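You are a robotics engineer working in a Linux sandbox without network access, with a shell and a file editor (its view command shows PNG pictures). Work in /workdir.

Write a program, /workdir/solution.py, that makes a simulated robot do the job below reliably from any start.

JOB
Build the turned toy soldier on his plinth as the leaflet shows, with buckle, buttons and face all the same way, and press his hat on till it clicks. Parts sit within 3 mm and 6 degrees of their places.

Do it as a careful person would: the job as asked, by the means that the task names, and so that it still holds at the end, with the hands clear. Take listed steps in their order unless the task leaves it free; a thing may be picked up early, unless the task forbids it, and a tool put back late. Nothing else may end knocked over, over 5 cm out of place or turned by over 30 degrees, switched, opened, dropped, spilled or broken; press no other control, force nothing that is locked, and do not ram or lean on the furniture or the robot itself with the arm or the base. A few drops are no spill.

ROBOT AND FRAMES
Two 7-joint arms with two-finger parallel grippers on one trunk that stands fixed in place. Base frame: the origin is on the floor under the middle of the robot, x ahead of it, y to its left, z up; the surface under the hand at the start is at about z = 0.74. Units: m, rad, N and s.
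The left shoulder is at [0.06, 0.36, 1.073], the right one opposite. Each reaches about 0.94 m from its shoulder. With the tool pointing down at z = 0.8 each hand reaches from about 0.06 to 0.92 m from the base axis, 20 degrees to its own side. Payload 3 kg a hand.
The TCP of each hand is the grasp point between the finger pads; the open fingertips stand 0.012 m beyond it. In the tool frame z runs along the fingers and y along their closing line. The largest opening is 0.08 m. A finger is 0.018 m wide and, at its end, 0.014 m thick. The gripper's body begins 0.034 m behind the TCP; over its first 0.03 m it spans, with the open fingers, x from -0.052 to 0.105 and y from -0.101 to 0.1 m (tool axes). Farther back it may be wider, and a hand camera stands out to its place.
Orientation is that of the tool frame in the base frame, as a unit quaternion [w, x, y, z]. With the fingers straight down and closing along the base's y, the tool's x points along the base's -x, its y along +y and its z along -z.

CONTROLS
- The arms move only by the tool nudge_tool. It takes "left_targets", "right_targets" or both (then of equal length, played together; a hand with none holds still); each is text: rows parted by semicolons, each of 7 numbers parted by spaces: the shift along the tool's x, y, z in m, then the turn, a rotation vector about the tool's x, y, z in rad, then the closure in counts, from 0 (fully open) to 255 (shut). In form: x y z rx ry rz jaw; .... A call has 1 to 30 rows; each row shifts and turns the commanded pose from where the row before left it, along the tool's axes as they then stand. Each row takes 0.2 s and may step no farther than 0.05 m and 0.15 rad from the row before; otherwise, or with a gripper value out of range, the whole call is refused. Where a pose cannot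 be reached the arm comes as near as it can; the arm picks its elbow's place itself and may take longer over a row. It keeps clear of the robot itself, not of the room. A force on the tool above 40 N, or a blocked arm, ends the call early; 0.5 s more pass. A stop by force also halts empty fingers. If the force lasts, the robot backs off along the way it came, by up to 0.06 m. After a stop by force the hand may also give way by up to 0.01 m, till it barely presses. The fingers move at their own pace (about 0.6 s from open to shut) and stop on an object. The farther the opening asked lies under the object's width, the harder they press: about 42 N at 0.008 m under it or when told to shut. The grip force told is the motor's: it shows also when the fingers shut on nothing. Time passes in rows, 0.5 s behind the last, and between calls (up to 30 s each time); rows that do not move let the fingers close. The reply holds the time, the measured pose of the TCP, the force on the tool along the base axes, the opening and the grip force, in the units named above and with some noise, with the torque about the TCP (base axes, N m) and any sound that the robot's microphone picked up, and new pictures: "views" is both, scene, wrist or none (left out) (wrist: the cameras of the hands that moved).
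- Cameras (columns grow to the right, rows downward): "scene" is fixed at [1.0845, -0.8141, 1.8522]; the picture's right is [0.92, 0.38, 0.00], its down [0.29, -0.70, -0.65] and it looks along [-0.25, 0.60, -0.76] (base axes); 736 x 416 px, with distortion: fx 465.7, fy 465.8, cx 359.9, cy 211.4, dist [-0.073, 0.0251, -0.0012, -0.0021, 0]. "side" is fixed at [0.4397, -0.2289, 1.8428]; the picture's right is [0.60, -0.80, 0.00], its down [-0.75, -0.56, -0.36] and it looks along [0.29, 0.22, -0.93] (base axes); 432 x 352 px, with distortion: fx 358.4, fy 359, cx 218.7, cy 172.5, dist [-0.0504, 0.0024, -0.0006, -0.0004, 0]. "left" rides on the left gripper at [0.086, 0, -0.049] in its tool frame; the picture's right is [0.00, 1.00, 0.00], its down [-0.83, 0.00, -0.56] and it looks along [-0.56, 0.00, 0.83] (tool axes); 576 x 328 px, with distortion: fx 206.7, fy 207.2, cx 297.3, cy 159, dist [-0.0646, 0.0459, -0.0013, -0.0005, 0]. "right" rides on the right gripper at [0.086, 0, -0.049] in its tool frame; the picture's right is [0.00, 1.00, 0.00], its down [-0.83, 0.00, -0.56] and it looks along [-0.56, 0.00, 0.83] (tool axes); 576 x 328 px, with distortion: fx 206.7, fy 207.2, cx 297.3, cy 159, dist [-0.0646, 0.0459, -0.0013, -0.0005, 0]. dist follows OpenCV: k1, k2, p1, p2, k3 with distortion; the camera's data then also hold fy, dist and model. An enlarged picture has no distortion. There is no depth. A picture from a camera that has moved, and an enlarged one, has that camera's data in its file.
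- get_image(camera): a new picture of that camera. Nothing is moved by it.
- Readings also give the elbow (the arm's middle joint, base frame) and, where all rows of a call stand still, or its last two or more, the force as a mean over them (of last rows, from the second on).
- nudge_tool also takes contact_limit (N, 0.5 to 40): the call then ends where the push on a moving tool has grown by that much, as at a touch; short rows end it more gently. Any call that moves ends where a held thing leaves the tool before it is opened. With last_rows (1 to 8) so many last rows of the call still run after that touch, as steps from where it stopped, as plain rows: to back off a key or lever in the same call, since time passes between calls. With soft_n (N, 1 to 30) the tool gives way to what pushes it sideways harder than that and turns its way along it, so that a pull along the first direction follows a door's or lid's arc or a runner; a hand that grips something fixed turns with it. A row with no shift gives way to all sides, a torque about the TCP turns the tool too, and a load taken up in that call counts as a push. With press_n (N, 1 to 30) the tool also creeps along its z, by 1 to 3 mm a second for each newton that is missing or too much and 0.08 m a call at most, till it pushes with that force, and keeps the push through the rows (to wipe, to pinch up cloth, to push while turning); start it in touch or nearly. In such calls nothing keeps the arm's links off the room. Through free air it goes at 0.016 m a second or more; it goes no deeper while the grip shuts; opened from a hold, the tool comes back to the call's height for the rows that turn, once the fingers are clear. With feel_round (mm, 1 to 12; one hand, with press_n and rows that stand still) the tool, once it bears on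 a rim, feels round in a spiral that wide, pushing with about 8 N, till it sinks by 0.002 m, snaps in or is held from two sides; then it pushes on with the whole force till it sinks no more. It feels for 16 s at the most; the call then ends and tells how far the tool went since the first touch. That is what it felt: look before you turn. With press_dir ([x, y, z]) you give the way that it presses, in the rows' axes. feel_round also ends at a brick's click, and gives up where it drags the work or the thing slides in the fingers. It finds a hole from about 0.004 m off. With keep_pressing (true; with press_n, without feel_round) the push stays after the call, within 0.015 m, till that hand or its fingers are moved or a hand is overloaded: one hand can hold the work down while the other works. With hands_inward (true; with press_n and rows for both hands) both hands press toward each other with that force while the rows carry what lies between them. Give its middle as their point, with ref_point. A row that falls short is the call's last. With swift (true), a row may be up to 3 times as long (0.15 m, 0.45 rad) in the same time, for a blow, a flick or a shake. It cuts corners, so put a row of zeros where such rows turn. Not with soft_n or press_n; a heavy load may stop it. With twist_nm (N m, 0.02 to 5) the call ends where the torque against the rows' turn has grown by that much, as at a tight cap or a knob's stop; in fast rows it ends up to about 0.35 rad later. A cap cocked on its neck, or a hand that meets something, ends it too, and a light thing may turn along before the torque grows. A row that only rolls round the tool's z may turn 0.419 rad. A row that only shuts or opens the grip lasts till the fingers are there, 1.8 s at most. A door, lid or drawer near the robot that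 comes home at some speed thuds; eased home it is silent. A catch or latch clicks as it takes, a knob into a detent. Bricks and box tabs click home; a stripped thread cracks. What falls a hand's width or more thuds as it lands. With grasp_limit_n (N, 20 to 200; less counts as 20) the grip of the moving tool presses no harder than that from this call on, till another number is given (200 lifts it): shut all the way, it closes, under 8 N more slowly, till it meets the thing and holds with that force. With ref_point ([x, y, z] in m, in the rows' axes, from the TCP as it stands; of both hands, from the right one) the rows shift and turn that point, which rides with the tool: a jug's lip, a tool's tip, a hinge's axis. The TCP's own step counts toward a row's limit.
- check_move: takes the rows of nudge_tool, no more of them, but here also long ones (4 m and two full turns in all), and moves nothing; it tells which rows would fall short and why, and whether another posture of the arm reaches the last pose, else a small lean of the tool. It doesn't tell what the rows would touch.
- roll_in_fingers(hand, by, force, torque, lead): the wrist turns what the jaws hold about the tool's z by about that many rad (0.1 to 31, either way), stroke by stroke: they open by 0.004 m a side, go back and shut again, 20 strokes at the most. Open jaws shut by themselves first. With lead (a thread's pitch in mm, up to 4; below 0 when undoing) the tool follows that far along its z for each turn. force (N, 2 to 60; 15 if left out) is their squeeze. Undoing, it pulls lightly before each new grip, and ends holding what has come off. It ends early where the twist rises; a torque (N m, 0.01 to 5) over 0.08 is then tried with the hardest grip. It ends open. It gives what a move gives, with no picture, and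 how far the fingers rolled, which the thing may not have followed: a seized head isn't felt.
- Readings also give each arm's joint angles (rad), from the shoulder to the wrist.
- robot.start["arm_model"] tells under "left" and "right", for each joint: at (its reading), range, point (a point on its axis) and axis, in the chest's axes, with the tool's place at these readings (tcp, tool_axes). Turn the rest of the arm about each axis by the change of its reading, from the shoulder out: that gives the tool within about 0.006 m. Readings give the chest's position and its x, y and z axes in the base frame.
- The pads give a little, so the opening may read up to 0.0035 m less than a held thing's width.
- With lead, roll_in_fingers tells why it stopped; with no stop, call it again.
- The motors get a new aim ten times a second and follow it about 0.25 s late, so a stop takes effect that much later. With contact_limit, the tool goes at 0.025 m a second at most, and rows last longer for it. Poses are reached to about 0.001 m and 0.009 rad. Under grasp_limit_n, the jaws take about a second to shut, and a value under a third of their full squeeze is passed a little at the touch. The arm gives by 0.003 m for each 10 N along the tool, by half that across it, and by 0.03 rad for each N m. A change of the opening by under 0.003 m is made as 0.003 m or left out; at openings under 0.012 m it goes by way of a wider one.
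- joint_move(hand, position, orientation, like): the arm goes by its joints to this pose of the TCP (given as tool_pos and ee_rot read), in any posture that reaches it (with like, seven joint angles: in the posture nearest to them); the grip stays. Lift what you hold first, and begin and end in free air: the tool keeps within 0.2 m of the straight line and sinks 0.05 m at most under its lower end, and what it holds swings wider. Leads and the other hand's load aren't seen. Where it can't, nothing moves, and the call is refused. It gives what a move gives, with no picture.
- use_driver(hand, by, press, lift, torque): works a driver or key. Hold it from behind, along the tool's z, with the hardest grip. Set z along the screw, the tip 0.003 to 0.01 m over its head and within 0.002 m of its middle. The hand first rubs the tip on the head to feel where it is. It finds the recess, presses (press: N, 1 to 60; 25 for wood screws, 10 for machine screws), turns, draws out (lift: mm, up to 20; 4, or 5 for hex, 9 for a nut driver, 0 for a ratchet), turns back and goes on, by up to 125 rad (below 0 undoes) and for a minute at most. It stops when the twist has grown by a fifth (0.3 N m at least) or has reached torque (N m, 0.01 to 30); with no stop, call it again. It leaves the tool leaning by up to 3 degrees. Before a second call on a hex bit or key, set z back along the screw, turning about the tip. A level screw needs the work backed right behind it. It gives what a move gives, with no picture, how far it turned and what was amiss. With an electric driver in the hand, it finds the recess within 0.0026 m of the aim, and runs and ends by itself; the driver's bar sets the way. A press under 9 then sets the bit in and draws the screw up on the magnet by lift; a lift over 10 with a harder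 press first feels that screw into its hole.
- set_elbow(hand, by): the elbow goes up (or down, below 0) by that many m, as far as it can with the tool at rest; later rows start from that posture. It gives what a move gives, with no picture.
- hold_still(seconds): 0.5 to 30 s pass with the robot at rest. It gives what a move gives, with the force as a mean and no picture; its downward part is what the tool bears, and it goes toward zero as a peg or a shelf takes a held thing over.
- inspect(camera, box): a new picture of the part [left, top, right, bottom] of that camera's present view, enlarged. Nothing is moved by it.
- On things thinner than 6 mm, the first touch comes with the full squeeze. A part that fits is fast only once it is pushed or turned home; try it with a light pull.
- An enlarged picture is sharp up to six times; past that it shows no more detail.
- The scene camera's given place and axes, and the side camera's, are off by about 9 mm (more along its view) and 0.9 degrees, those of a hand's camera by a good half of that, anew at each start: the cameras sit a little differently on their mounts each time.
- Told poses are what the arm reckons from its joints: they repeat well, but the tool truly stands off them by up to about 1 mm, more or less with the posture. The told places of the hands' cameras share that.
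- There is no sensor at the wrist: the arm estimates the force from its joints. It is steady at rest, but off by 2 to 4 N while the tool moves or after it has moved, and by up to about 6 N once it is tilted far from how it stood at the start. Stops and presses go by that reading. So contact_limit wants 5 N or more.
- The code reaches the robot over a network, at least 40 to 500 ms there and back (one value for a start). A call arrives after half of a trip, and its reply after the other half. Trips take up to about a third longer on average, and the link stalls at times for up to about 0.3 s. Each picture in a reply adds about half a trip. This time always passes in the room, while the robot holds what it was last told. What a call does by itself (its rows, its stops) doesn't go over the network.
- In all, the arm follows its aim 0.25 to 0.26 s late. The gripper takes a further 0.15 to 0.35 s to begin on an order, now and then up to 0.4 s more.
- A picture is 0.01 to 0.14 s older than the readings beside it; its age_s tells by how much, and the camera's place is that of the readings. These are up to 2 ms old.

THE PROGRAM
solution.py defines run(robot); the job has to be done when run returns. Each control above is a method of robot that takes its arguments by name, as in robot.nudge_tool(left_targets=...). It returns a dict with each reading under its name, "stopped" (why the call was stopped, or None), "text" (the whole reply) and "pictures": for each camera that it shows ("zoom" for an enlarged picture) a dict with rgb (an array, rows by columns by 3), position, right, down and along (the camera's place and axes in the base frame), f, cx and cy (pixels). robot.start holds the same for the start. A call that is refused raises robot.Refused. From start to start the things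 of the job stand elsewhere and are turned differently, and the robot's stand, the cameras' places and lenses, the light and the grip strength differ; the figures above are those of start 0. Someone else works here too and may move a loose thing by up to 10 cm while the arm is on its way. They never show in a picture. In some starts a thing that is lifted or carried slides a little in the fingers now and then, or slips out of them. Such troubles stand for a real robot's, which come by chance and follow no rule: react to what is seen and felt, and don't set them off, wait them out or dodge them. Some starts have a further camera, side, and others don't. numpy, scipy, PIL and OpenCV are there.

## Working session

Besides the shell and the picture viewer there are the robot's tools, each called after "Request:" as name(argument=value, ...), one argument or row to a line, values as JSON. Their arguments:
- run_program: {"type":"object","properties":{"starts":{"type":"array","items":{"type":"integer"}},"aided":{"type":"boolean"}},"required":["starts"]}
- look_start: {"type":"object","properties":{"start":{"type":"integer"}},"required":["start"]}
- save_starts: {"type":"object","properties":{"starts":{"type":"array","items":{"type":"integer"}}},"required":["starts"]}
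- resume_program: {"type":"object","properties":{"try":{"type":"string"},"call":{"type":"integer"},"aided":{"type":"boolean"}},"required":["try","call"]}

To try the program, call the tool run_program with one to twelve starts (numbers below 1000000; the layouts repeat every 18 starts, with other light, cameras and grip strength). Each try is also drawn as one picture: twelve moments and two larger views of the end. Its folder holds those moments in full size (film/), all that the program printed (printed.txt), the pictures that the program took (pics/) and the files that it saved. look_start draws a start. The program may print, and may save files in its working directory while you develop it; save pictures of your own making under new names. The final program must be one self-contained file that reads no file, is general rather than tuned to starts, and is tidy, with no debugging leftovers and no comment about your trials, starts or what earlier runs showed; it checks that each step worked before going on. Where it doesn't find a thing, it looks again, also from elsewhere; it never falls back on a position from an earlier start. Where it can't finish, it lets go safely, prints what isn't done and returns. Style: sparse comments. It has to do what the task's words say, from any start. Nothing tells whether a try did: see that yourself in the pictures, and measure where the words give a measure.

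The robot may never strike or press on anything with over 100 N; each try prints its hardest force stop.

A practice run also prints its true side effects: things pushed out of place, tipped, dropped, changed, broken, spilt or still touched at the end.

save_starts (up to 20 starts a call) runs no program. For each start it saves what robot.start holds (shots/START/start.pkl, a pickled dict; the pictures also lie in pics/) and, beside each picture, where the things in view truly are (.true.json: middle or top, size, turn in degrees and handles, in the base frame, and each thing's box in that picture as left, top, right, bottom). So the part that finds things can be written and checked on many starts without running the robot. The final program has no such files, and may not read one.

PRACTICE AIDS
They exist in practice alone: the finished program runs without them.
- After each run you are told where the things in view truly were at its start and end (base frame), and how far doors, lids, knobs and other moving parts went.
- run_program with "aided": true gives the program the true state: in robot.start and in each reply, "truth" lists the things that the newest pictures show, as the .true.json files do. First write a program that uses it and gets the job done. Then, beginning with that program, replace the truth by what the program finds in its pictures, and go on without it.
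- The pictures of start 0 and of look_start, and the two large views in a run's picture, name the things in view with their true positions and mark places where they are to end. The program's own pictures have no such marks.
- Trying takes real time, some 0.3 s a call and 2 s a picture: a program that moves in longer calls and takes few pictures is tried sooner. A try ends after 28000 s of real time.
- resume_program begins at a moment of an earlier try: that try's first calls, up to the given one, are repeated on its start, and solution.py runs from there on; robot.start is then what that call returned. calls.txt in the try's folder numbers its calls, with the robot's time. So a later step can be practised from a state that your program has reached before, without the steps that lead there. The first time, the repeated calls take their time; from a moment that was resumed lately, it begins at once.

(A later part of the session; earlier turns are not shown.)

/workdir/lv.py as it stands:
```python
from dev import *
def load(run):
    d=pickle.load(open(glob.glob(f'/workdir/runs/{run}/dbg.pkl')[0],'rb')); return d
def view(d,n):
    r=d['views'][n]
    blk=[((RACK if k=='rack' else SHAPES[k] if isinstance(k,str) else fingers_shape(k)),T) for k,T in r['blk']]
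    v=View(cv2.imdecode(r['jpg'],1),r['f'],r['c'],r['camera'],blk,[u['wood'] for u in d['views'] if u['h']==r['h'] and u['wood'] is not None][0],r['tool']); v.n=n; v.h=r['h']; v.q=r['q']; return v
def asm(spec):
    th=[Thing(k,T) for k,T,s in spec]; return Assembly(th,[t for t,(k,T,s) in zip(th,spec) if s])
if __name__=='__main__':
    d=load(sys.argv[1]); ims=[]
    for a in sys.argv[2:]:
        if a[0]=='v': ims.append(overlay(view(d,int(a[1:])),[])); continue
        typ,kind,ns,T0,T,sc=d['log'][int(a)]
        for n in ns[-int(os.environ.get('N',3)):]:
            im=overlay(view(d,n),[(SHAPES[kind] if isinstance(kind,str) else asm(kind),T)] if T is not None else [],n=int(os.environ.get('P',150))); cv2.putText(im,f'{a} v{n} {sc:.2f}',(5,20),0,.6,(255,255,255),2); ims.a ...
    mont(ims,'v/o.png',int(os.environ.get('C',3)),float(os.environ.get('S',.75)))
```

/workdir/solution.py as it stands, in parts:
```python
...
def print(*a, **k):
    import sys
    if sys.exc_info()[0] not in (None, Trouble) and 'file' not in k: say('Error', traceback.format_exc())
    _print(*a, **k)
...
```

Request:
run_program(
  starts=[110,111,112,113,114,115,116,117,118,119],
)

```text
start 110: the program ran to its end; ended at 1315 s after 791 calls; force stops 0; side effects: none; picture: runs/033_start110/film.png
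truly, at the start (base frame, m): dowelled plinth middle [0.724, -0.02, 0.787], turned -90.0 degrees; boot middle [0.641, 0.154, 0.762], turned -63.0 degrees; trouser leg middle [0.767, 0.341, 0.766], turned 116.0 degrees; boot middle [0.637, 0.235, 0.762], turned 149.0 degrees; trouser leg middle [0.638, 0.421, 0.757], turned -114.0 degrees; coat skirt middle [0.727, 0.163, 0.768], turned -87.0 degrees; belt middle [0.758, 0.273, 0.753], turned -115.0 degrees; buttoned chest middle [0.904, 0.244, 0.765], turned -95.0 degrees; shoulder yoke middle [0.855, 0.354, 0.76], turned -163.0 degrees; arm middle [0.93, -0.306, 0.748], turned -122.0 degrees; arm middle [0.857, -0.184, 0.755], turned -167.0 degrees; painted head middle [0.611, -0.177, 0.774], turned -41.0 degrees; hat brim middle [0.665, -0.393, 0.759], turned -90.0 degrees; plume middle [0.753, -0.327, 0.768], turned 81.0 degrees; tall hat middle [0.777, -0.377, 0.766], turned -114.0 degrees; soldier body board middle [0.74, 0.253, 0.744], turned -90.0 degrees
truly, at the end (base frame, m): dowelled plinth middle [0.723, -0.02, 0.787], turned -91.0 degrees; boot middle [0.723, -0.034, 0.775], turned -108.0 degrees; trouser leg middle [0.723, -0.034, 0.805], turned 146.0 degrees; boot middle [0.723, -0.007, 0.775], turned -117.0 degrees; trouser leg middle [0.724, -0.007, 0.805], turned 143.0 degrees; coat skirt middle [0.724, -0.021, 0.841], turned -91.0 degrees; belt middle [0.724, -0.021, 0.844], turned -91.0 degrees; buttoned chest middle [0.724, -0.021, 0.874], turned -90.0 degrees; shoulder yoke middle [0.724, -0.021, 0.902], turned -90.0 degrees; arm middle [0.724, 0.016, 0.876], turned 60.0 degrees; arm middle [0.724, -0.057, 0.876], turned -174.0 degrees; painted head middle [0.724, -0.021, 0.925], turned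 -89.0 degrees; hat brim middle [0.724, -0.022, 0.936], turned -27.0 degrees; plume middle [0.724, -0.021, 0.98], turned 96.0 degrees; tall hat middle [0.724, -0.021, 0.956], turned -78.0 degrees
done 14 clock 1315 real 1606 cpu 265 views 197

start 111: the program ran to its end; ended at 1251 s after 845 calls; force stops 0; side effects: none; picture: runs/033_start111/film.png
truly, at the start (base frame, m): dowelled plinth middle [0.732, -0.019, 0.787], turned -50.0 degrees; boot middle [0.606, 0.31, 0.762], turned -165.0 degrees; trouser leg middle [0.846, 0.258, 0.766], turned 65.0 degrees; boot middle [0.59, 0.39, 0.751], turned -98.0 degrees; trouser leg middle [0.864, 0.418, 0.751], turned -15.0 degrees; coat skirt middle [0.593, 0.1, 0.759], turned -123.0 degrees; belt middle [0.743, 0.396, 0.753], turned 110.0 degrees; buttoned chest middle [0.79, 0.163, 0.774], turned 57.0 degrees; shoulder yoke middle [0.8, 0.332, 0.76], turned -104.0 degrees; arm middle [0.869, -0.293, 0.757], turned 6.0 degrees; arm middle [0.904, -0.195, 0.748], turned -156.0 degrees; painted head middle [0.574, -0.361, 0.765], turned -40.0 degrees; hat brim middle [0.665, -0.393, 0.759], turned -90.0 degrees; plume middle [0.789, -0.321, 0.768], turned 169.0 degrees; tall hat middle [0.843, -0.426, 0.766], turned 23.0 degrees; soldier head board middle [0.74, -0.308, 0.758], turned -90.0 degrees
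truly, at the end (base frame, m): dowelled plinth middle [0.732, -0.021, 0.787], turned -51.0 degrees; boot middle [0.741, -0.031, 0.775], turned -132.0 degrees; trouser leg middle [0.741, -0.031, 0.805], turned 77.0 degrees; boot middle [0.723, -0.011, 0.775], turned 76.0 degrees; trouser leg middle [0.724, -0.011, 0.805], turned 31.0 degrees; coat skirt middle [0.732, -0.021, 0.841], turned 129.0 degrees; belt middle [0.733, -0.02, 0.844], turned -51.0 degrees; buttoned chest middle [0.733, -0.02, 0.874], turned -51.0 degrees; shoulder yoke middle [0.733, -0.021, 0.902], turned -51.0 degrees; arm middle [0.71, 0.008, 0.876], turned 18.0 degrees; arm middle [0.756, -0.049, 0.876], turned 1.0 degrees; painted head middle [0.734, -0.021, 0.925], turned -51.0 degrees; hat brim middle [0.734, -0.021, 0.936], turned -29.0 degrees; plume middle [0.734, -0.021, 0.98], turned -138.0 degrees; tall hat middle [0.734, -0.021, 0.956], turned 50.0 degrees
done 14 clock 1251 real 1617 cpu 273 views 199

start 112: the program ran to its end; ended at 1508 s after 861 calls; force stops 0; side effects: none; picture: runs/033_start112/film.png
truly, at the start (base frame, m): dowelled plinth middle [0.728, 0.097, 0.787], turned 162.0 degrees; boot middle [0.698, 0.25, 0.762], turned 119.0 degrees; trouser leg middle [0.617, 0.377, 0.766], turned -5.0 degrees; boot middle [0.651, 0.527, 0.753], turned 110.0 degrees; trouser leg middle [0.622, 0.497, 0.751], turned -177.0 degrees; coat skirt middle [0.584, 0.246, 0.765], turned 151.0 degrees; belt middle [0.736, 0.402, 0.753], turned -4.0 degrees; buttoned chest middle [0.827, 0.229, 0.774], turned -37.0 degrees; shoulder yoke middle [0.818, 0.503, 0.757], turned 116.0 degrees; arm middle [0.874, -0.159, 0.757], turned 171.0 degrees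; arm middle [0.854, -0.061, 0.754], turned 156.0 degrees; painted head middle [0.61, -0.366, 0.765], turned 139.0 degrees; hat brim middle [0.665, -0.293, 0.759], turned -90.0 degrees; plume middle [0.723, -0.387, 0.747], turned 117.0 degrees; tall hat middle [0.828, -0.33, 0.766], turned -81.0 degrees; soldier head board middle [0.74, -0.208, 0.758], turned -90.0 degrees
truly, at the end (base frame, m): dowelled plinth middle [0.73, 0.098, 0.787], turned 163.0 degrees; boot middle [0.743, 0.094, 0.775], turned 156.0 degrees; trouser leg middle [0.743, 0.094, 0.805], turned -11.0 degrees; boot middle [0.717, 0.102, 0.775], turned -67.0 degrees; trouser leg middle [0.718, 0.102, 0.805], turned 175.0 degrees; coat skirt middle [0.73, 0.098, 0.841], turned 163.0 degrees; belt middle [0.73, 0.098, 0.844], turned -17.0 degrees; buttoned chest middle [0.73, 0.097, 0.874], turned -17.0 degrees; shoulder yoke middle [0.731, 0.097, 0.902], turned 163.0 degrees; arm middle [0.696, 0.108, 0.876], turned 102.0 degrees; arm middle [0.765, 0.086, 0.876], turned 171.0 degrees; painted head middle [0.731, 0.097, 0.925], turned -18.0 degrees; hat brim middle [0.73, 0.096, 0.936], turned -60.0 degrees; plume middle [0.73, 0.097, 0.98], turned 80.0 degrees; tall hat middle [0.731, 0.097, 0.956], turned -7.0 degrees
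Looking again: the boot is not where it was
done 14 clock 1507 real 1747 cpu 276 views 212

start 113: the program ran to its end; ended at 2029 s after 1087 calls; force stops 0; side effects: none; picture: runs/033_start113/film.png
truly, at the start (base frame, m): dowelled plinth middle [0.707, -0.02, 0.787], turned 158.0 degrees; boot middle [0.574, 0.195, 0.753], turned -12.0 degrees; trouser leg middle [0.861, 0.303, 0.766], turned -107.0 degrees; boot middle [0.624, 0.337, 0.762], turned 93.0 degrees; trouser leg middle [0.635, 0.397, 0.757], turned -94.0 degrees; coat skirt middle [0.6, 0.115, 0.765], turned 114.0 degrees; belt middle [0.758, 0.323, 0.753], turned -118.0 degrees; buttoned chest middle [0.827, 0.196, 0.774], turned 3.0 degrees; shoulder yoke middle [0.864, 0.399, 0.751], turned -153.0 degrees; arm middle [0.889, -0.33, 0.755], turned -79.0 degrees; arm middle [0.897, -0.371, 0.753], turned -122.0 degrees; painted head middle [0.566, -0.2, 0.765], turned 33.0 degrees; hat brim middle [0.674, -0.39, 0.759], turned -88.0 degrees; plume middle [0.787, -0.43, 0.768], turned 28.0 degrees; tall hat middle [0.787, -0.298, 0.766], turned 169.0 degrees; soldier head board middle [0.746, -0.303, 0.758], turned -88.0 degrees
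truly, at the end (base frame, m): dowelled plinth middle [0.707, -0.02, 0.787], turned 159.0 degrees; boot middle [0.72, -0.025, 0.775], turned 14.0 degrees; trouser leg middle [0.72, -0.025, 0.805], turned 52.0 degrees; boot middle [0.695, -0.016, 0.775], turned -121.0 degrees; trouser leg middle [0.695, -0.015, 0.805], turned -64.0 degrees; coat skirt middle [0.707, -0.02, 0.841], turned -21.0 degrees; belt middle [0.707, -0.02, 0.844], turned -21.0 degrees; buttoned chest middle [0.707, -0.02, 0.874], turned -23.0 degrees; shoulder yoke middle [0.707, -0.02, 0.902], turned 157.0 degrees; arm middle [0.673, -0.005, 0.876], turned 82.0 degrees; arm middle [0.74, -0.034, 0.876], turned -166.0 degrees; painted head middle [0.706, -0.02, 0.925], turned -24.0 degrees; hat brim middle [0.706, -0.02, 0.936], turned -15.0 degrees; plume middle [0.706, -0.02, 0.98], turned 53.0 degrees; tall hat middle [0.706, -0.02, 0.956], turned 146.0 degrees
Looking again: the part has slipped out of the fingers
Looking again: the part has slipped out of the fingers
Looking again: no skirt is to be seen
Looking again: no skirt is to be seen
Looking again: the part has slipped out of the fingers
done 14 clock 2029 real 2199 cpu 412 views 288

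start 114: the program ran to its end; ended at 1459 s after 775 calls; force stops 0; side effects: none; picture: runs/033_start114/film.png
truly, at the start (base frame, m): dowelled plinth middle [0.73, -0.081, 0.787], turned 126.0 degrees; boot middle [0.577, 0.147, 0.751], turned 94.0 degrees; trouser leg middle [0.774, 0.28, 0.766], turned 35.0 degrees; boot middle [0.645, 0.356, 0.753], turned -74.0 degrees; trouser leg middle [0.859, 0.244, 0.766], turned 1.0 degrees; coat skirt middle [0.652, 0.083, 0.768], turned -60.0 degrees; belt middle [0.743, 0.359, 0.744], turned 114.0 degrees; buttoned chest middle [0.862, 0.057, 0.77], turned -111.0 degrees; shoulder yoke middle [0.869, 0.341, 0.758], turned 94.0 degrees; arm middle [0.785, -0.256, 0.758], turned -150.0 degrees; arm middle [0.873, -0.246, 0.758], turned -178.0 degrees; painted head middle [0.686, -0.314, 0.774], turned -88.0 degrees; hat brim middle [0.683, -0.437, 0.759], turned -86.0 degrees; plume middle [0.709, -0.511, 0.759], turned -72.0 degrees; tall hat middle [0.755, -0.395, 0.766], turned 136.0 degrees; soldier body board middle [0.74, 0.203, 0.744], turned -90.0 degrees
truly, at the end (base frame, m): dowelled plinth middle [0.729, -0.08, 0.787], turned 126.0 degrees; boot middle [0.737, -0.091, 0.775], turned 177.0 degrees; trouser leg middle [0.721, -0.069, 0.805], turned -61.0 degrees; boot middle [0.721, -0.069, 0.775], turned 117.0 degrees; trouser leg middle [0.737, -0.091, 0.805], turned -48.0 degrees; coat skirt middle [0.729, -0.08, 0.841], turned -54.0 degrees; belt middle [0.728, -0.08, 0.844], turned -54.0 degrees; buttoned chest middle [0.729, -0.08, 0.874], turned -54.0 degrees; shoulder yoke middle [0.729, -0.08, 0.902], turned 127.0 degrees; arm middle [0.751, -0.109, 0.876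], turned -169.0 degrees; arm middle [0.708, -0.05, 0.876], turned 128.0 degrees; painted head middle [0.729, -0.08, 0.925], turned -53.0 degrees; hat brim middle [0.729, -0.08, 0.936], turned -19.0 degrees; plume middle [0.729, -0.08, 0.98], turned -6.0 degrees; tall hat middle [0.729, -0.08, 0.956], turned 162.0 degrees
done 14 clock 1458 real 1682 cpu 239 views 187

start 115: the program ran to its end; ended at 1593 s after 872 calls; force stops 0; side effects: none; picture: runs/033_start115/film.png
truly, at the start (base frame, m): dowelled plinth middle [0.672, -0.037, 0.787], turned -156.0 degrees; boot middle [0.575, 0.382, 0.753], turned 3.0 degrees; trouser leg middle [0.644, 0.297, 0.766], turned -121.0 degrees; boot middle [0.757, 0.414, 0.751], turned 167.0 degrees; trouser leg middle [0.752, 0.309, 0.766], turned -108.0 degrees; coat skirt middle [0.607, 0.217, 0.767], turned -168.0 degrees; belt middle [0.682, 0.396, 0.752], turned -82.0 degrees; buttoned chest middle [0.85, 0.11, 0.771], turned -140.0 degrees; shoulder yoke middle [0.863, 0.301, 0.76], turned -178.0 degrees; arm middle [0.908, -0.303, 0.748], turned 140.0 degrees; arm middle [0.828, -0.185, 0.757], turned -71.0 degrees; painted head middle [0.609, -0.226, 0.774], turned -123.0 degrees; hat brim middle [0.665, -0.393, 0.759], turned -90.0 degrees; plume middle [0.801, -0.461, 0.759], turned 161.0 degrees; tall hat middle [0.778, -0.362, 0.766], turned 97.0 degrees; soldier body board middle [0.747, 0.26, 0.744], turned -94.0 degrees
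truly, at the end (base frame, m): dowelled plinth middle [0.672, -0.037, 0.787], turned -156.0 degrees; boot middle [0.66, -0.042, 0.775], turned -105.0 degrees; trouser leg middle [0.659, -0.043, 0.805], turned -105.0 degrees; boot middle [0.684, -0.031, 0.775], turned 46.0 degrees; trouser leg middle [0.684, -0.031, 0.805], turned -83.0 degrees; coat skirt middle [0.672, -0.037, 0.841], turned -155.0 degrees; belt middle [0.672, -0.037, 0.844], turned -155.0 degrees; buttoned chest middle [0.672, -0.037, 0.874], turned -156.0 degrees; shoulder yoke middle [0.672, -0.037, 0.902], turned -154.0 degrees; arm middle [0.705, -0.02, 0.876], turned -167.0 degrees; arm middle [0.64, -0.053, 0.876], turned -122.0 degrees; painted head middle [0.672, -0.037, 0.925], turned -156.0 degrees; hat brim middle [0.672, -0.036, 0.936], turned -28.0 degrees; plume middle [0.672, -0.037, 0.98], turned 174.0 degrees; tall hat middle [0.672, -0.037, 0.956], turned 155.0 degrees
Looking again: the part has slipped out of the fingers
done 14 clock 1593 real 1818 cpu 258 views 213

start 116: the program ran to its end; ended at 1492 s after 997 calls; force stops 0; side effects: none; picture: runs/033_start116/film.png
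truly, at the start (base frame, m): dowelled plinth middle [0.646, 0.037, 0.787], turned 161.0 degrees; boot middle [0.567, 0.331, 0.753], turned 170.0 degrees; trouser leg middle [0.627, 0.475, 0.757], turned 178.0 degrees; boot middle [0.78, 0.455, 0.751], turned -178.0 degrees; trouser leg middle [0.747, 0.453, 0.751], turned -2.0 degrees; coat skirt middle [0.758, 0.189, 0.768], turned 19.0 degrees; belt middle [0.646, 0.313, 0.753], turned 140.0 degrees; buttoned chest middle [0.857, 0.16, 0.772], turned 67.0 degrees; shoulder yoke middle [0.865, 0.413, 0.76], turned -177.0 degrees; arm middle [0.882, -0.217, 0.754], turned 105.0 degrees; arm middle [0.887, -0.35, 0.756], turned -57.0 degrees; painted head middle [0.675, -0.189, 0.774], turned -170.0 degrees; hat brim middle [0.684, -0.38, 0.759], turned -78.0 degrees; plume middle [0.73, -0.268, 0.768], turned -149.0 degrees; tall hat middle [0.654, -0.312, 0.766], turned 7.0 degrees; soldier head board middle [0.74, -0.282, 0.758], turned -78.0 degrees
truly, at the end (base frame, m): dowelled plinth middle [0.647, 0.039, 0.787], turned 162.0 degrees; boot middle [0.66, 0.035, 0.775], turned -161.0 degrees; trouser leg middle [0.633, 0.043, 0.805], turned 146.0 degrees; boot middle [0.634, 0.043, 0.775], turned 171.0 degrees; trouser leg middle [0.66, 0.035, 0.805], turned 19.0 degrees; coat skirt middle [0.647, 0.039, 0.841], turned -18.0 degrees; belt middle [0.647, 0.039, 0.844], turned -18.0 degrees; buttoned chest middle [0.646, 0.039, 0.874], turned -18.0 degrees; shoulder yoke middle [0.646, 0.039, 0.902], turned 161.0 degrees; arm middle [0.612, 0.05, 0.876], turned 57.0 degrees; arm middle [0.681, 0.027, 0.876], turned -117.0 degrees; painted head middle [0.646, 0.038, 0.925], turned -18.0 degrees; hat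 brim middle [0.646, 0.039, 0.936], turned -6.0 degrees; plume middle [0.646, 0.038, 0.98], turned -94.0 degrees; tall hat middle [0.646, 0.038, 0.956], turned 10.0 degrees
Looking again: the boot has moved
Looking again: the part has slipped out of the fingers
Looking again: the part has slipped out of the fingers
done 14 clock 1492 real 1828 cpu 313 views 248

start 117: the program ran to its end; ended at 1887 s after 958 calls; force stops 0; side effects: none; picture: runs/033_start117/film.png
truly, at the start (base frame, m): dowelled plinth middle [0.76, 0.068, 0.787], turned -28.0 degrees; boot middle [0.578, 0.413, 0.753], turned 68.0 degrees; trouser leg middle [0.632, 0.453, 0.766], turned -15.0 degrees; boot middle [0.714, 0.383, 0.762], turned 45.0 degrees; trouser leg middle [0.787, 0.507, 0.757], turned -113.0 degrees; coat skirt middle [0.75, 0.245, 0.768], turned 139.0 degrees; belt middle [0.648, 0.375, 0.753], turned 113.0 degrees; buttoned chest middle [0.863, 0.234, 0.774], turned 139.0 degrees; shoulder yoke middle [0.866, 0.388, 0.76], turned -59.0 degrees; arm middle [0.925, -0.216, 0.748], turned -160.0 degrees; arm middle [0.788, -0.072, 0.748], turned -72.0 degrees; painted head middle [0.633, -0.274, 0.774], turned 122.0 degrees; hat brim middle [0.661, -0.341, 0.759], turned -81.0 degrees; plume middle [0.737, -0.35, 0.768], turned -150.0 degrees; tall hat middle [0.745, -0.249, 0.766], turned 54.0 degrees; soldier head board middle [0.721, -0.245, 0.758], turned -81.0 degrees
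truly, at the end (base frame, m): dowelled plinth middle [0.758, 0.068, 0.787], turned -29.0 degrees; boot middle [0.746, 0.074, 0.775], turned -84.0 degrees; trouser leg middle [0.769, 0.061, 0.805], turned -49.0 degrees; boot middle [0.769, 0.061, 0.775], turned 86.0 degrees; trouser leg middle [0.746, 0.074, 0.805], turned -176.0 degrees; coat skirt middle [0.757, 0.068, 0.841], turned 152.0 degrees; belt middle [0.757, 0.068, 0.844], turned -28.0 degrees; buttoned chest middle [0.758, 0.067, 0.874], turned -28.0 degrees; shoulder yoke middle [0.757, 0.067, 0.902], turned -28.0 degrees; arm middle [0.725, 0.085, 0.876], turned -174.0 degrees; arm middle [0.79, 0.05, 0.876], turned -48.0 degrees; painted head middle [0.757, 0.068, 0.925], turned -28.0 degrees; hat brim middle [0.757, 0.067, 0.936], turned -25.0 degrees; plume middle [0.757, 0.067, 0.98], turned -79.0 degrees; tall hat middle [0.757, 0.068, 0.956], turned 115.0 degrees
Looking again: stopped in row 5 (right hand): the force on the tool changed by as much as was asked; the commanded pose now lies on the row's line, as far along as the tool got
Looking again: stopped in row 5 (right hand): the force on the tool changed by as much as was asked; the commanded pose now lies on the row's line, as far along as the tool got
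Looking again: the part has slipped out of the fingers
done 14 clock 1887 real 1982 cpu 303 views 248

start 118: the program ran to its end; ended at 1266 s after 848 calls; force stops 0; side effects: none; picture: runs/033_start118/film.png
truly, at the start (base frame, m): dowelled plinth middle [0.746, -0.127, 0.787], turned -30.0 degrees; boot middle [0.572, 0.048, 0.753], turned 124.0 degrees; trouser leg middle [0.618, 0.226, 0.766], turned 74.0 degrees; boot middle [0.798, 0.322, 0.753], turned -86.0 degrees; trouser leg middle [0.714, 0.303, 0.757], turned -109.0 degrees; coat skirt middle [0.651, 0.095, 0.768], turned 91.0 degrees; belt middle [0.713, 0.222, 0.753], turned -94.0 degrees; buttoned chest middle [0.881, 0.033, 0.772], turned 56.0 degrees; shoulder yoke middle [0.831, 0.177, 0.76], turned 72.0 degrees; arm middle [0.919, -0.393, 0.753], turned -82.0 degrees; arm middle [0.9, -0.5, 0.749], turned 178.0 degrees; painted head middle [0.58, -0.34, 0.765], turned -172.0 degrees; hat brim middle [0.674, -0.512, 0.759], turned -91.0 degrees; plume middle [0.702, -0.417, 0.768], turned -10.0 degrees; tall hat middle [0.747, -0.574, 0.763], turned 161.0 degrees; soldier body board middle [0.74, 0.153, 0.744], turned -90.0 degrees
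truly, at the end (base frame, m): dowelled plinth middle [0.745, -0.127, 0.787], turned -31.0 degrees; boot middle [0.756, -0.134, 0.775], turned -57.0 degrees; trouser leg middle [0.756, -0.134, 0.805], turned 37.0 degrees; boot middle [0.733, -0.12, 0.775], turned 145.0 degrees; trouser leg middle [0.734, -0.12, 0.805], turned 148.0 degrees; coat skirt middle [0.745, -0.127, 0.841], turned 150.0 degrees; belt middle [0.745, -0.128, 0.844], turned -30.0 degrees; buttoned chest middle [0.745, -0.127, 0.874], turned -30.0 degrees; shoulder yoke middle [0.744, -0.127, 0.902], turned -30.0 degrees; arm middle [0.776, -0.145, 0.876], turned 176.0 degrees; arm middle [0.713, -0.109, 0.876], turned 72.0 degrees; painted head middle [0.744, -0.128, 0.925], turned -30.0 degrees; hat brim middle [0.744, -0.127, 0.936], turned -24.0 degrees; plume middle [0.744, -0.127, 0.98], turned -26.0 degrees; tall hat middle [0.744, -0.128, 0.956], turned -168.0 degrees
Looking again: the brim has moved
done 14 clock 1266 real 1593 cpu 247 views 205

start 119: the program ran to its end; ended at 1391 s after 870 calls; force stops 0; side effects: none; picture: runs/033_start119/film.png
truly, at the start (base frame, m): dowelled plinth middle [0.674, -0.078, 0.787], turned -53.0 degrees; boot middle [0.576, 0.126, 0.751], turned -89.0 degrees; trouser leg middle [0.738, 0.34, 0.751], turned 171.0 degrees; boot middle [0.639, 0.371, 0.753], turned -163.0 degrees; trouser leg middle [0.67, 0.24, 0.766], turned 14.0 degrees; coat skirt middle [0.7, 0.098, 0.768], turned 108.0 degrees; belt middle [0.614, 0.252, 0.753], turned -92.0 degrees; buttoned chest middle [0.844, 0.132, 0.774], turned -105.0 degrees; shoulder yoke middle [0.858, 0.234, 0.76], turned -107.0 degrees; arm middle [0.794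, -0.217, 0.754], turned 20.0 degrees; arm middle [0.779, -0.299, 0.757], turned -93.0 degrees; painted head middle [0.584, -0.382, 0.77], turned -98.0 degrees; hat brim middle [0.665, -0.443, 0.759], turned -90.0 degrees; plume middle [0.768, -0.382, 0.768], turned -7.0 degrees; tall hat middle [0.694, -0.515, 0.757], turned -90.0 degrees; soldier body board middle [0.73, 0.193, 0.744], turned -93.0 degrees
truly, at the end (base frame, m): dowelled plinth middle [0.671, -0.078, 0.787], turned -53.0 degrees; boot middle [0.679, -0.089, 0.775], turned -32.0 degrees; trouser leg middle [0.663, -0.067, 0.805], turned 133.0 degrees; boot middle [0.663, -0.067, 0.775], turned -61.0 degrees; trouser leg middle [0.679, -0.089, 0.805], turned 75.0 degrees; coat skirt middle [0.671, -0.078, 0.841], turned 127.0 degrees; belt middle [0.671, -0.078, 0.844], turned -53.0 degrees; buttoned chest middle [0.671, -0.078, 0.874], turned -54.0 degrees; shoulder yoke middle [0.672, -0.077, 0.902], turned 127.0 degrees; arm middle [0.693, -0.106, 0.876], turned -142.0 degrees; arm middle [0.65, -0.048, 0.876], turned 176.0 degrees; painted head middle [0.672, -0.077, 0.925], turned -53.0 degrees; hat brim middle [0.672, -0.077, 0.936], turned -23.0 degrees; plume middle [0.672, -0.077, 0.98], turned 0.0 degrees; tall hat middle [0.672, -0.077, 0.956], turned -37.0 degrees
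Looking again: the part has slipped out of the fingers
done 14 clock 1391 real 1726 cpu 294 views 217
```

```bash
cd /workdir; f=runs/033_start113/log.txt; grep "TROUBLE\|skirt\|thud" $f | grep -v "measure\|held\|spin" | cut -c1-170 | tr -s ' ' | head -42; echo; f=runs/033_start117/log.txt; grep -B13 "TROUBLE stopped" $f | grep -v "measure\|open\|homed" | cut -c1-190 | tr -s ' '
```

```text
 skirt 0.39 [605.2 113.5 761.6] tilt 2 
 416.3 TROUBLE the part has slipped out of the fingers
 skirt 0.39 [605.2 113.5 761.6] tilt 2 
 551.8 do_step skirt
 551.8 study skirt
 557.2 pin 60 skirt [85] 0.87 [599.9 113.4 764.5] tilt 12.7 yaw -65.4
 566.6 pin 61 skirt [85, 86] 0.85 [599.6 113.6 764.6] tilt 12.7 yaw -65.4
 566.6 PLAN left skirt cost 0.44 rough False w 56 open 63 toolz [0.22, 0.0, -0.98] -> [0.0, -0.0, -1.0] end [707.2 -21.7 822.8]
 566.6 grasp skirt
 591.6 build_in skirt
 597.0 TROUBLE the part has slipped out of the fingers
 628.5 check_seat skirt skirt
 660.5 seat error skirt 1.6 1.7 1.1
 667.3 seat error skirt 0.2 5.9 0.7
 667.3 do_step skirt
 667.3 TROUBLE no skirt is to be seen
 703.9 check_seat skirt skirt
 729.3 seat error skirt 0.6 1.7 0.6
 737.8 seat error skirt 1.4 6.2 1.2
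 737.8 do_step skirt
 737.8 TROUBLE no skirt is to be seen
 skirt 0.47 [639.4 85.8 752.3] tilt 137
 778.9 do_step skirt
 778.9 study skirt
 794.1 pin 75 skirt [134] 0.33 [638.2 86.8 754.3] tilt 136.6 yaw 119.5
 804.6 pin 76 skirt [134, 135] 0.41 [637.8 86.2 754.7] tilt 136.9 yaw 119.0
 804.6 pin 77 skirt [134, 135] 0.41 [637.8 86.2 754.7] tilt 136.9 yaw 119.0
 804.6 PLAN left skirt None
 804.6 shift skirt
 804.6 PLAN left skirt cost 1.81 rough True w 56 open 63 toolz [0.29, -0.53, -0.8] -> [-0.08, 0.76, -0.64] end [666.5 405.2 762.4]
 804.6 grasp skirt
 871.2 do_step skirt
 871.2 study skirt
 877.6 pin 82 skirt [138] 0.85 [671.1 397.6 758.9] tilt 0.2 yaw -83.1
 886.8 pin 83 skirt [138, 139] 0.83 [670.7 397.6 758.9] tilt 0.1 yaw 96.9
 886.8 PLAN left skirt cost 0.69 rough False w 56 open 63 toolz [0.0, 0.0, -1.0] -> [0.0, 0.0, -1.0] end [708.6 -21.5 823.7]
 886.8 grasp skirt
 912.6 build_in skirt
 918.9 TEXT heard: thud
 918.9 TROUBLE the part has slipped out of the fingers
 skirt 0.77 [716. 81.2 763.5] tilt 10
 945.3 do_step skirt

 877.5 refit head board 2 0.73 d [-1. -0.2 -0. ] r [ 0. 0. -0.1]
 877.5 PLAN left arm None
 877.5 grasp arm
 884.2 route 3 3.0s False [[779.0, -58.0, 848.0], [785.0, -314.0, 917.0], [817.0, -77.0, 850.0], [817.0, -77.0, 810.0]]
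 905.9 glide {'step': 0.005, 'contact_limit': 9} tcp [816.9 -70.8 781.3] miss d [-0.4 -0.2 0.1] r [ 0.2 -0. 0.1] F [0.3 0.3 0.7] w 28.3
 909.2 glide {'step': 0.003, 'contact_limit': 7} tcp [817.5 -66.9 768.2] miss d [-0. 0.2 0.9] r [ 0.2 -0. 0.1] F [-0.1 -1.1 -0.7] w 28.3
 911.2 STOP right stopped in row 5 (right hand): the force on the tool changed by as much as was asked; the 
 911.2 glide {'step': 0.0012, 'contact_limit': 7} tcp [817.7 -67.1 767.4] miss d [ 0.3 -0.7 6.5] r [-0. -0. -0.1] F [ 0.5 -1.3 0.8] w 28.3
 911.2 TROUBLE stopped in row 5 (right hand): the force on the tool changed by as much as was asked; the commanded pose now lies on the row's line, as far along as the tool got
--
 981.9 pin 111 arm [129, 131] 0.75 [788.9 -73. 748.8] tilt 85.5 yaw 109.0
 981.9 refit head board 2 0.70 d [-1.2 0.1 -0. ] r [ 0. 0. -0.]
 981.9 PLAN left arm None
 981.9 grasp arm
 987.8 route 2 0.5s False [[779.0, -58.0, 848.0], [854.0, -236.0, 909.0], [805.0, -69.0, 804.0]]
 997.0 glide {'step': 0.005, 'contact_limit': 9} tcp [811. -66.3 774.6] miss d [-0.5 -0.2 0.1] r [-0.1 0.1 -0. ] F [0.3 0.3 0.3] w 28.3
1000.5 STOP right stopped in row 5 (right hand): the force on the tool changed by as much as was asked; the 
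1000.5 glide {'step': 0.003, 'contact_limit': 7} tcp [814.7 -65.3 763.3] miss d [-0.3 -0.9 2.5] r [-0.1 0.1 -0. ] F [ 0.2 -0.7 1.7] w 28.3
1000.5 TROUBLE stopped in row 5 (right hand): the force on the tool changed by as much as was asked; the commanded pose now lies on the row's line, as far along as the tool got
```

```bash
cd /workdir; f=runs/033_start117/log.txt; awk '$1+0>=850 && $1+0<=1110' $f | grep "PLAN\|pin\|measure\|TROUBLE\|open" | cut -c1-170 | tr -s ' '; S=.55 C=4 N=2 python3 lv.py 033_start113 75 76 v121 v122 v123 v124 v125; cp v/o.png v/o1.png;  S=.55 C=4 N=1 python3 lv.py 033_start117 111 $(awk '$1+0>=877 && $1+0<=1001 && $2=="measure"{print $3}' $f | head -5);  python3 -c "
import cv2,numpy as np
a,b=cv2.imread('v/o1.png'),cv2.imread('v/o.png'); w=max(a.shape[1],b.shape[1]); cv2.imwrite('v/o.png',np.vstack([np.pad(x,((0,0),(0,w-x.shape[1]),(0,0))) for x in (a,b)]))"
```

```text
 852.9 measure 104 soldier [110, 111] 0.74 d [-0.6 -0.6 0.6] r [-0.1 0.1 1. ]
 852.9 measure 105 yoke [110] 0.96 d [-0.2 0.9 0.8] r [-0.2 0.2 -1.1]
 866.4 pin 106 arm [112] 0.77 [788.4 -73.4 749.2] tilt 86.2 yaw 109.4
 877.5 pin 107 arm [112, 114] 0.74 [788.8 -73.2 748.7] tilt 85.6 yaw 108.6
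 877.5 PLAN right arm cost 2.40 rough False w 21 open 28 toolz [0.0, 0.22, -0.98] -> [-0.03, 1.0, -0.0] end [789. 48.7 845.5]
 877.5 PLAN left arm None
 884.2 open 28 -> 28.3
 902.6 measure 108 arm [116] 0.75 d [-0. -0.3 0.2] r [-0. 0.1 -0. ]
 902.6 measure 109 arm [116] 0.75 d [ 0. -0. 0.] r [-0. 0. -0.]
 911.2 TROUBLE stopped in row 5 (right hand): the force on the tool changed by as much as was asked; the commanded pose now lies on the row's line, as far along as the to
 972.0 pin 110 arm [129] 0.76 [788.5 -73.4 749.5] tilt 86.2 yaw 108.9
 981.9 pin 111 arm [129, 131] 0.75 [788.9 -73. 748.8] tilt 85.5 yaw 109.0
 981.9 PLAN right arm cost 2.64 rough False w 21 open 28 toolz [0.23, 0.1, -0.97] -> [-0.03, 0.98, 0.17] end [789. 48.7 851.5]
 981.9 PLAN left arm None
 987.8 open 28 -> 28.3
 994.0 measure 112 arm [133] 0.82 d [-0.5 -0.4 0. ] r [-0.1 0.2 -0.1]
 994.0 measure 113 arm [133] 0.83 d [-0. -0. 0.] r [-0. 0. -0.]
1000.5 TROUBLE stopped in row 5 (right hand): the force on the tool changed by as much as was asked; the commanded pose now lies on the row's line, as far along as the to
1058.2 pin 114 arm [146] 0.78 [789.1 -73.2 748.5] tilt 85.4 yaw 109.4
1067.5 pin 115 arm [146, 148] 0.74 [788.7 -73.4 749. ] tilt 85.5 yaw 108.9
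1067.5 PLAN right arm cost 3.61 rough False w 21 open 28 toolz [0.24, 0.09, -0.97] -> [0.47, 0.87, 0.17] end [789. 48.7 845.5]
1067.5 PLAN left arm None
1073.8 open 28 -> 27.7
1080.0 measure 116 arm [150] 0.75 d [ 0. -0.1 0.2] r [-0.1 0.3 -0.1]
1080.0 measure 117 arm [150] 0.75 d [-0. -0. -0.] r [-0. 0. -0.]
1091.2 measure 118 arm [150, 151] 0.69 d [-0. 0.1 -0. ] r [0. 0.1 0.1]
1091.2 measure 119 arm [151] 0.69 d [0.2 0.3 0.1] r [-0. 0. -0.]
1093.7 open 0 -> 19.8
```

View /workdir/v/o.png

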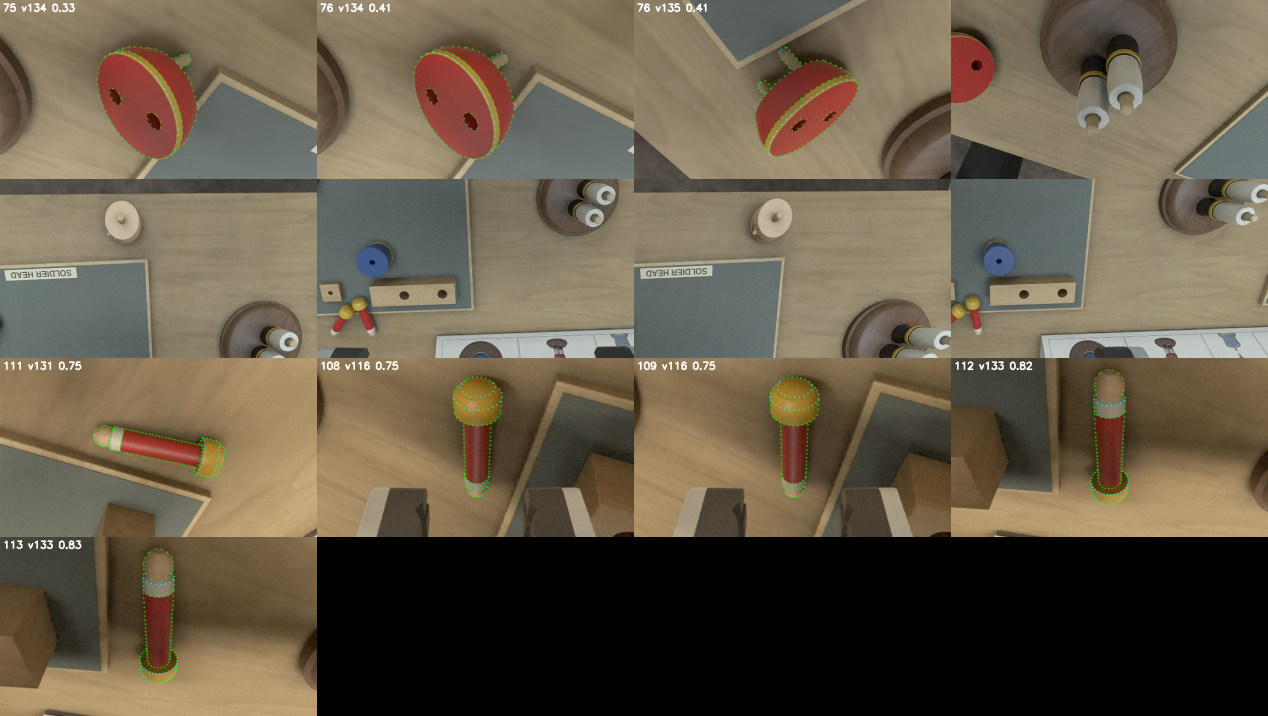

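```bash
cd /workdir && cat mk.sh && ./mk.sh final && wc -l solution.py && python3 -c "import solution; print('ok')" && grep -n -i -E "dbg|debug|pickle|open\(|truth|trial|start [0-9]|earlier run|imwrite|\.save" solution.py | head -20
```

```text
#!/bin/bash
cd /workdir; for f in src/*.py; do cat $f; echo; echo; done > solution.py; [ "$1" = final ] || cat dbg.py >> solution.py; python3 -m py_compile solution.py
2179 solution.py
ok
```

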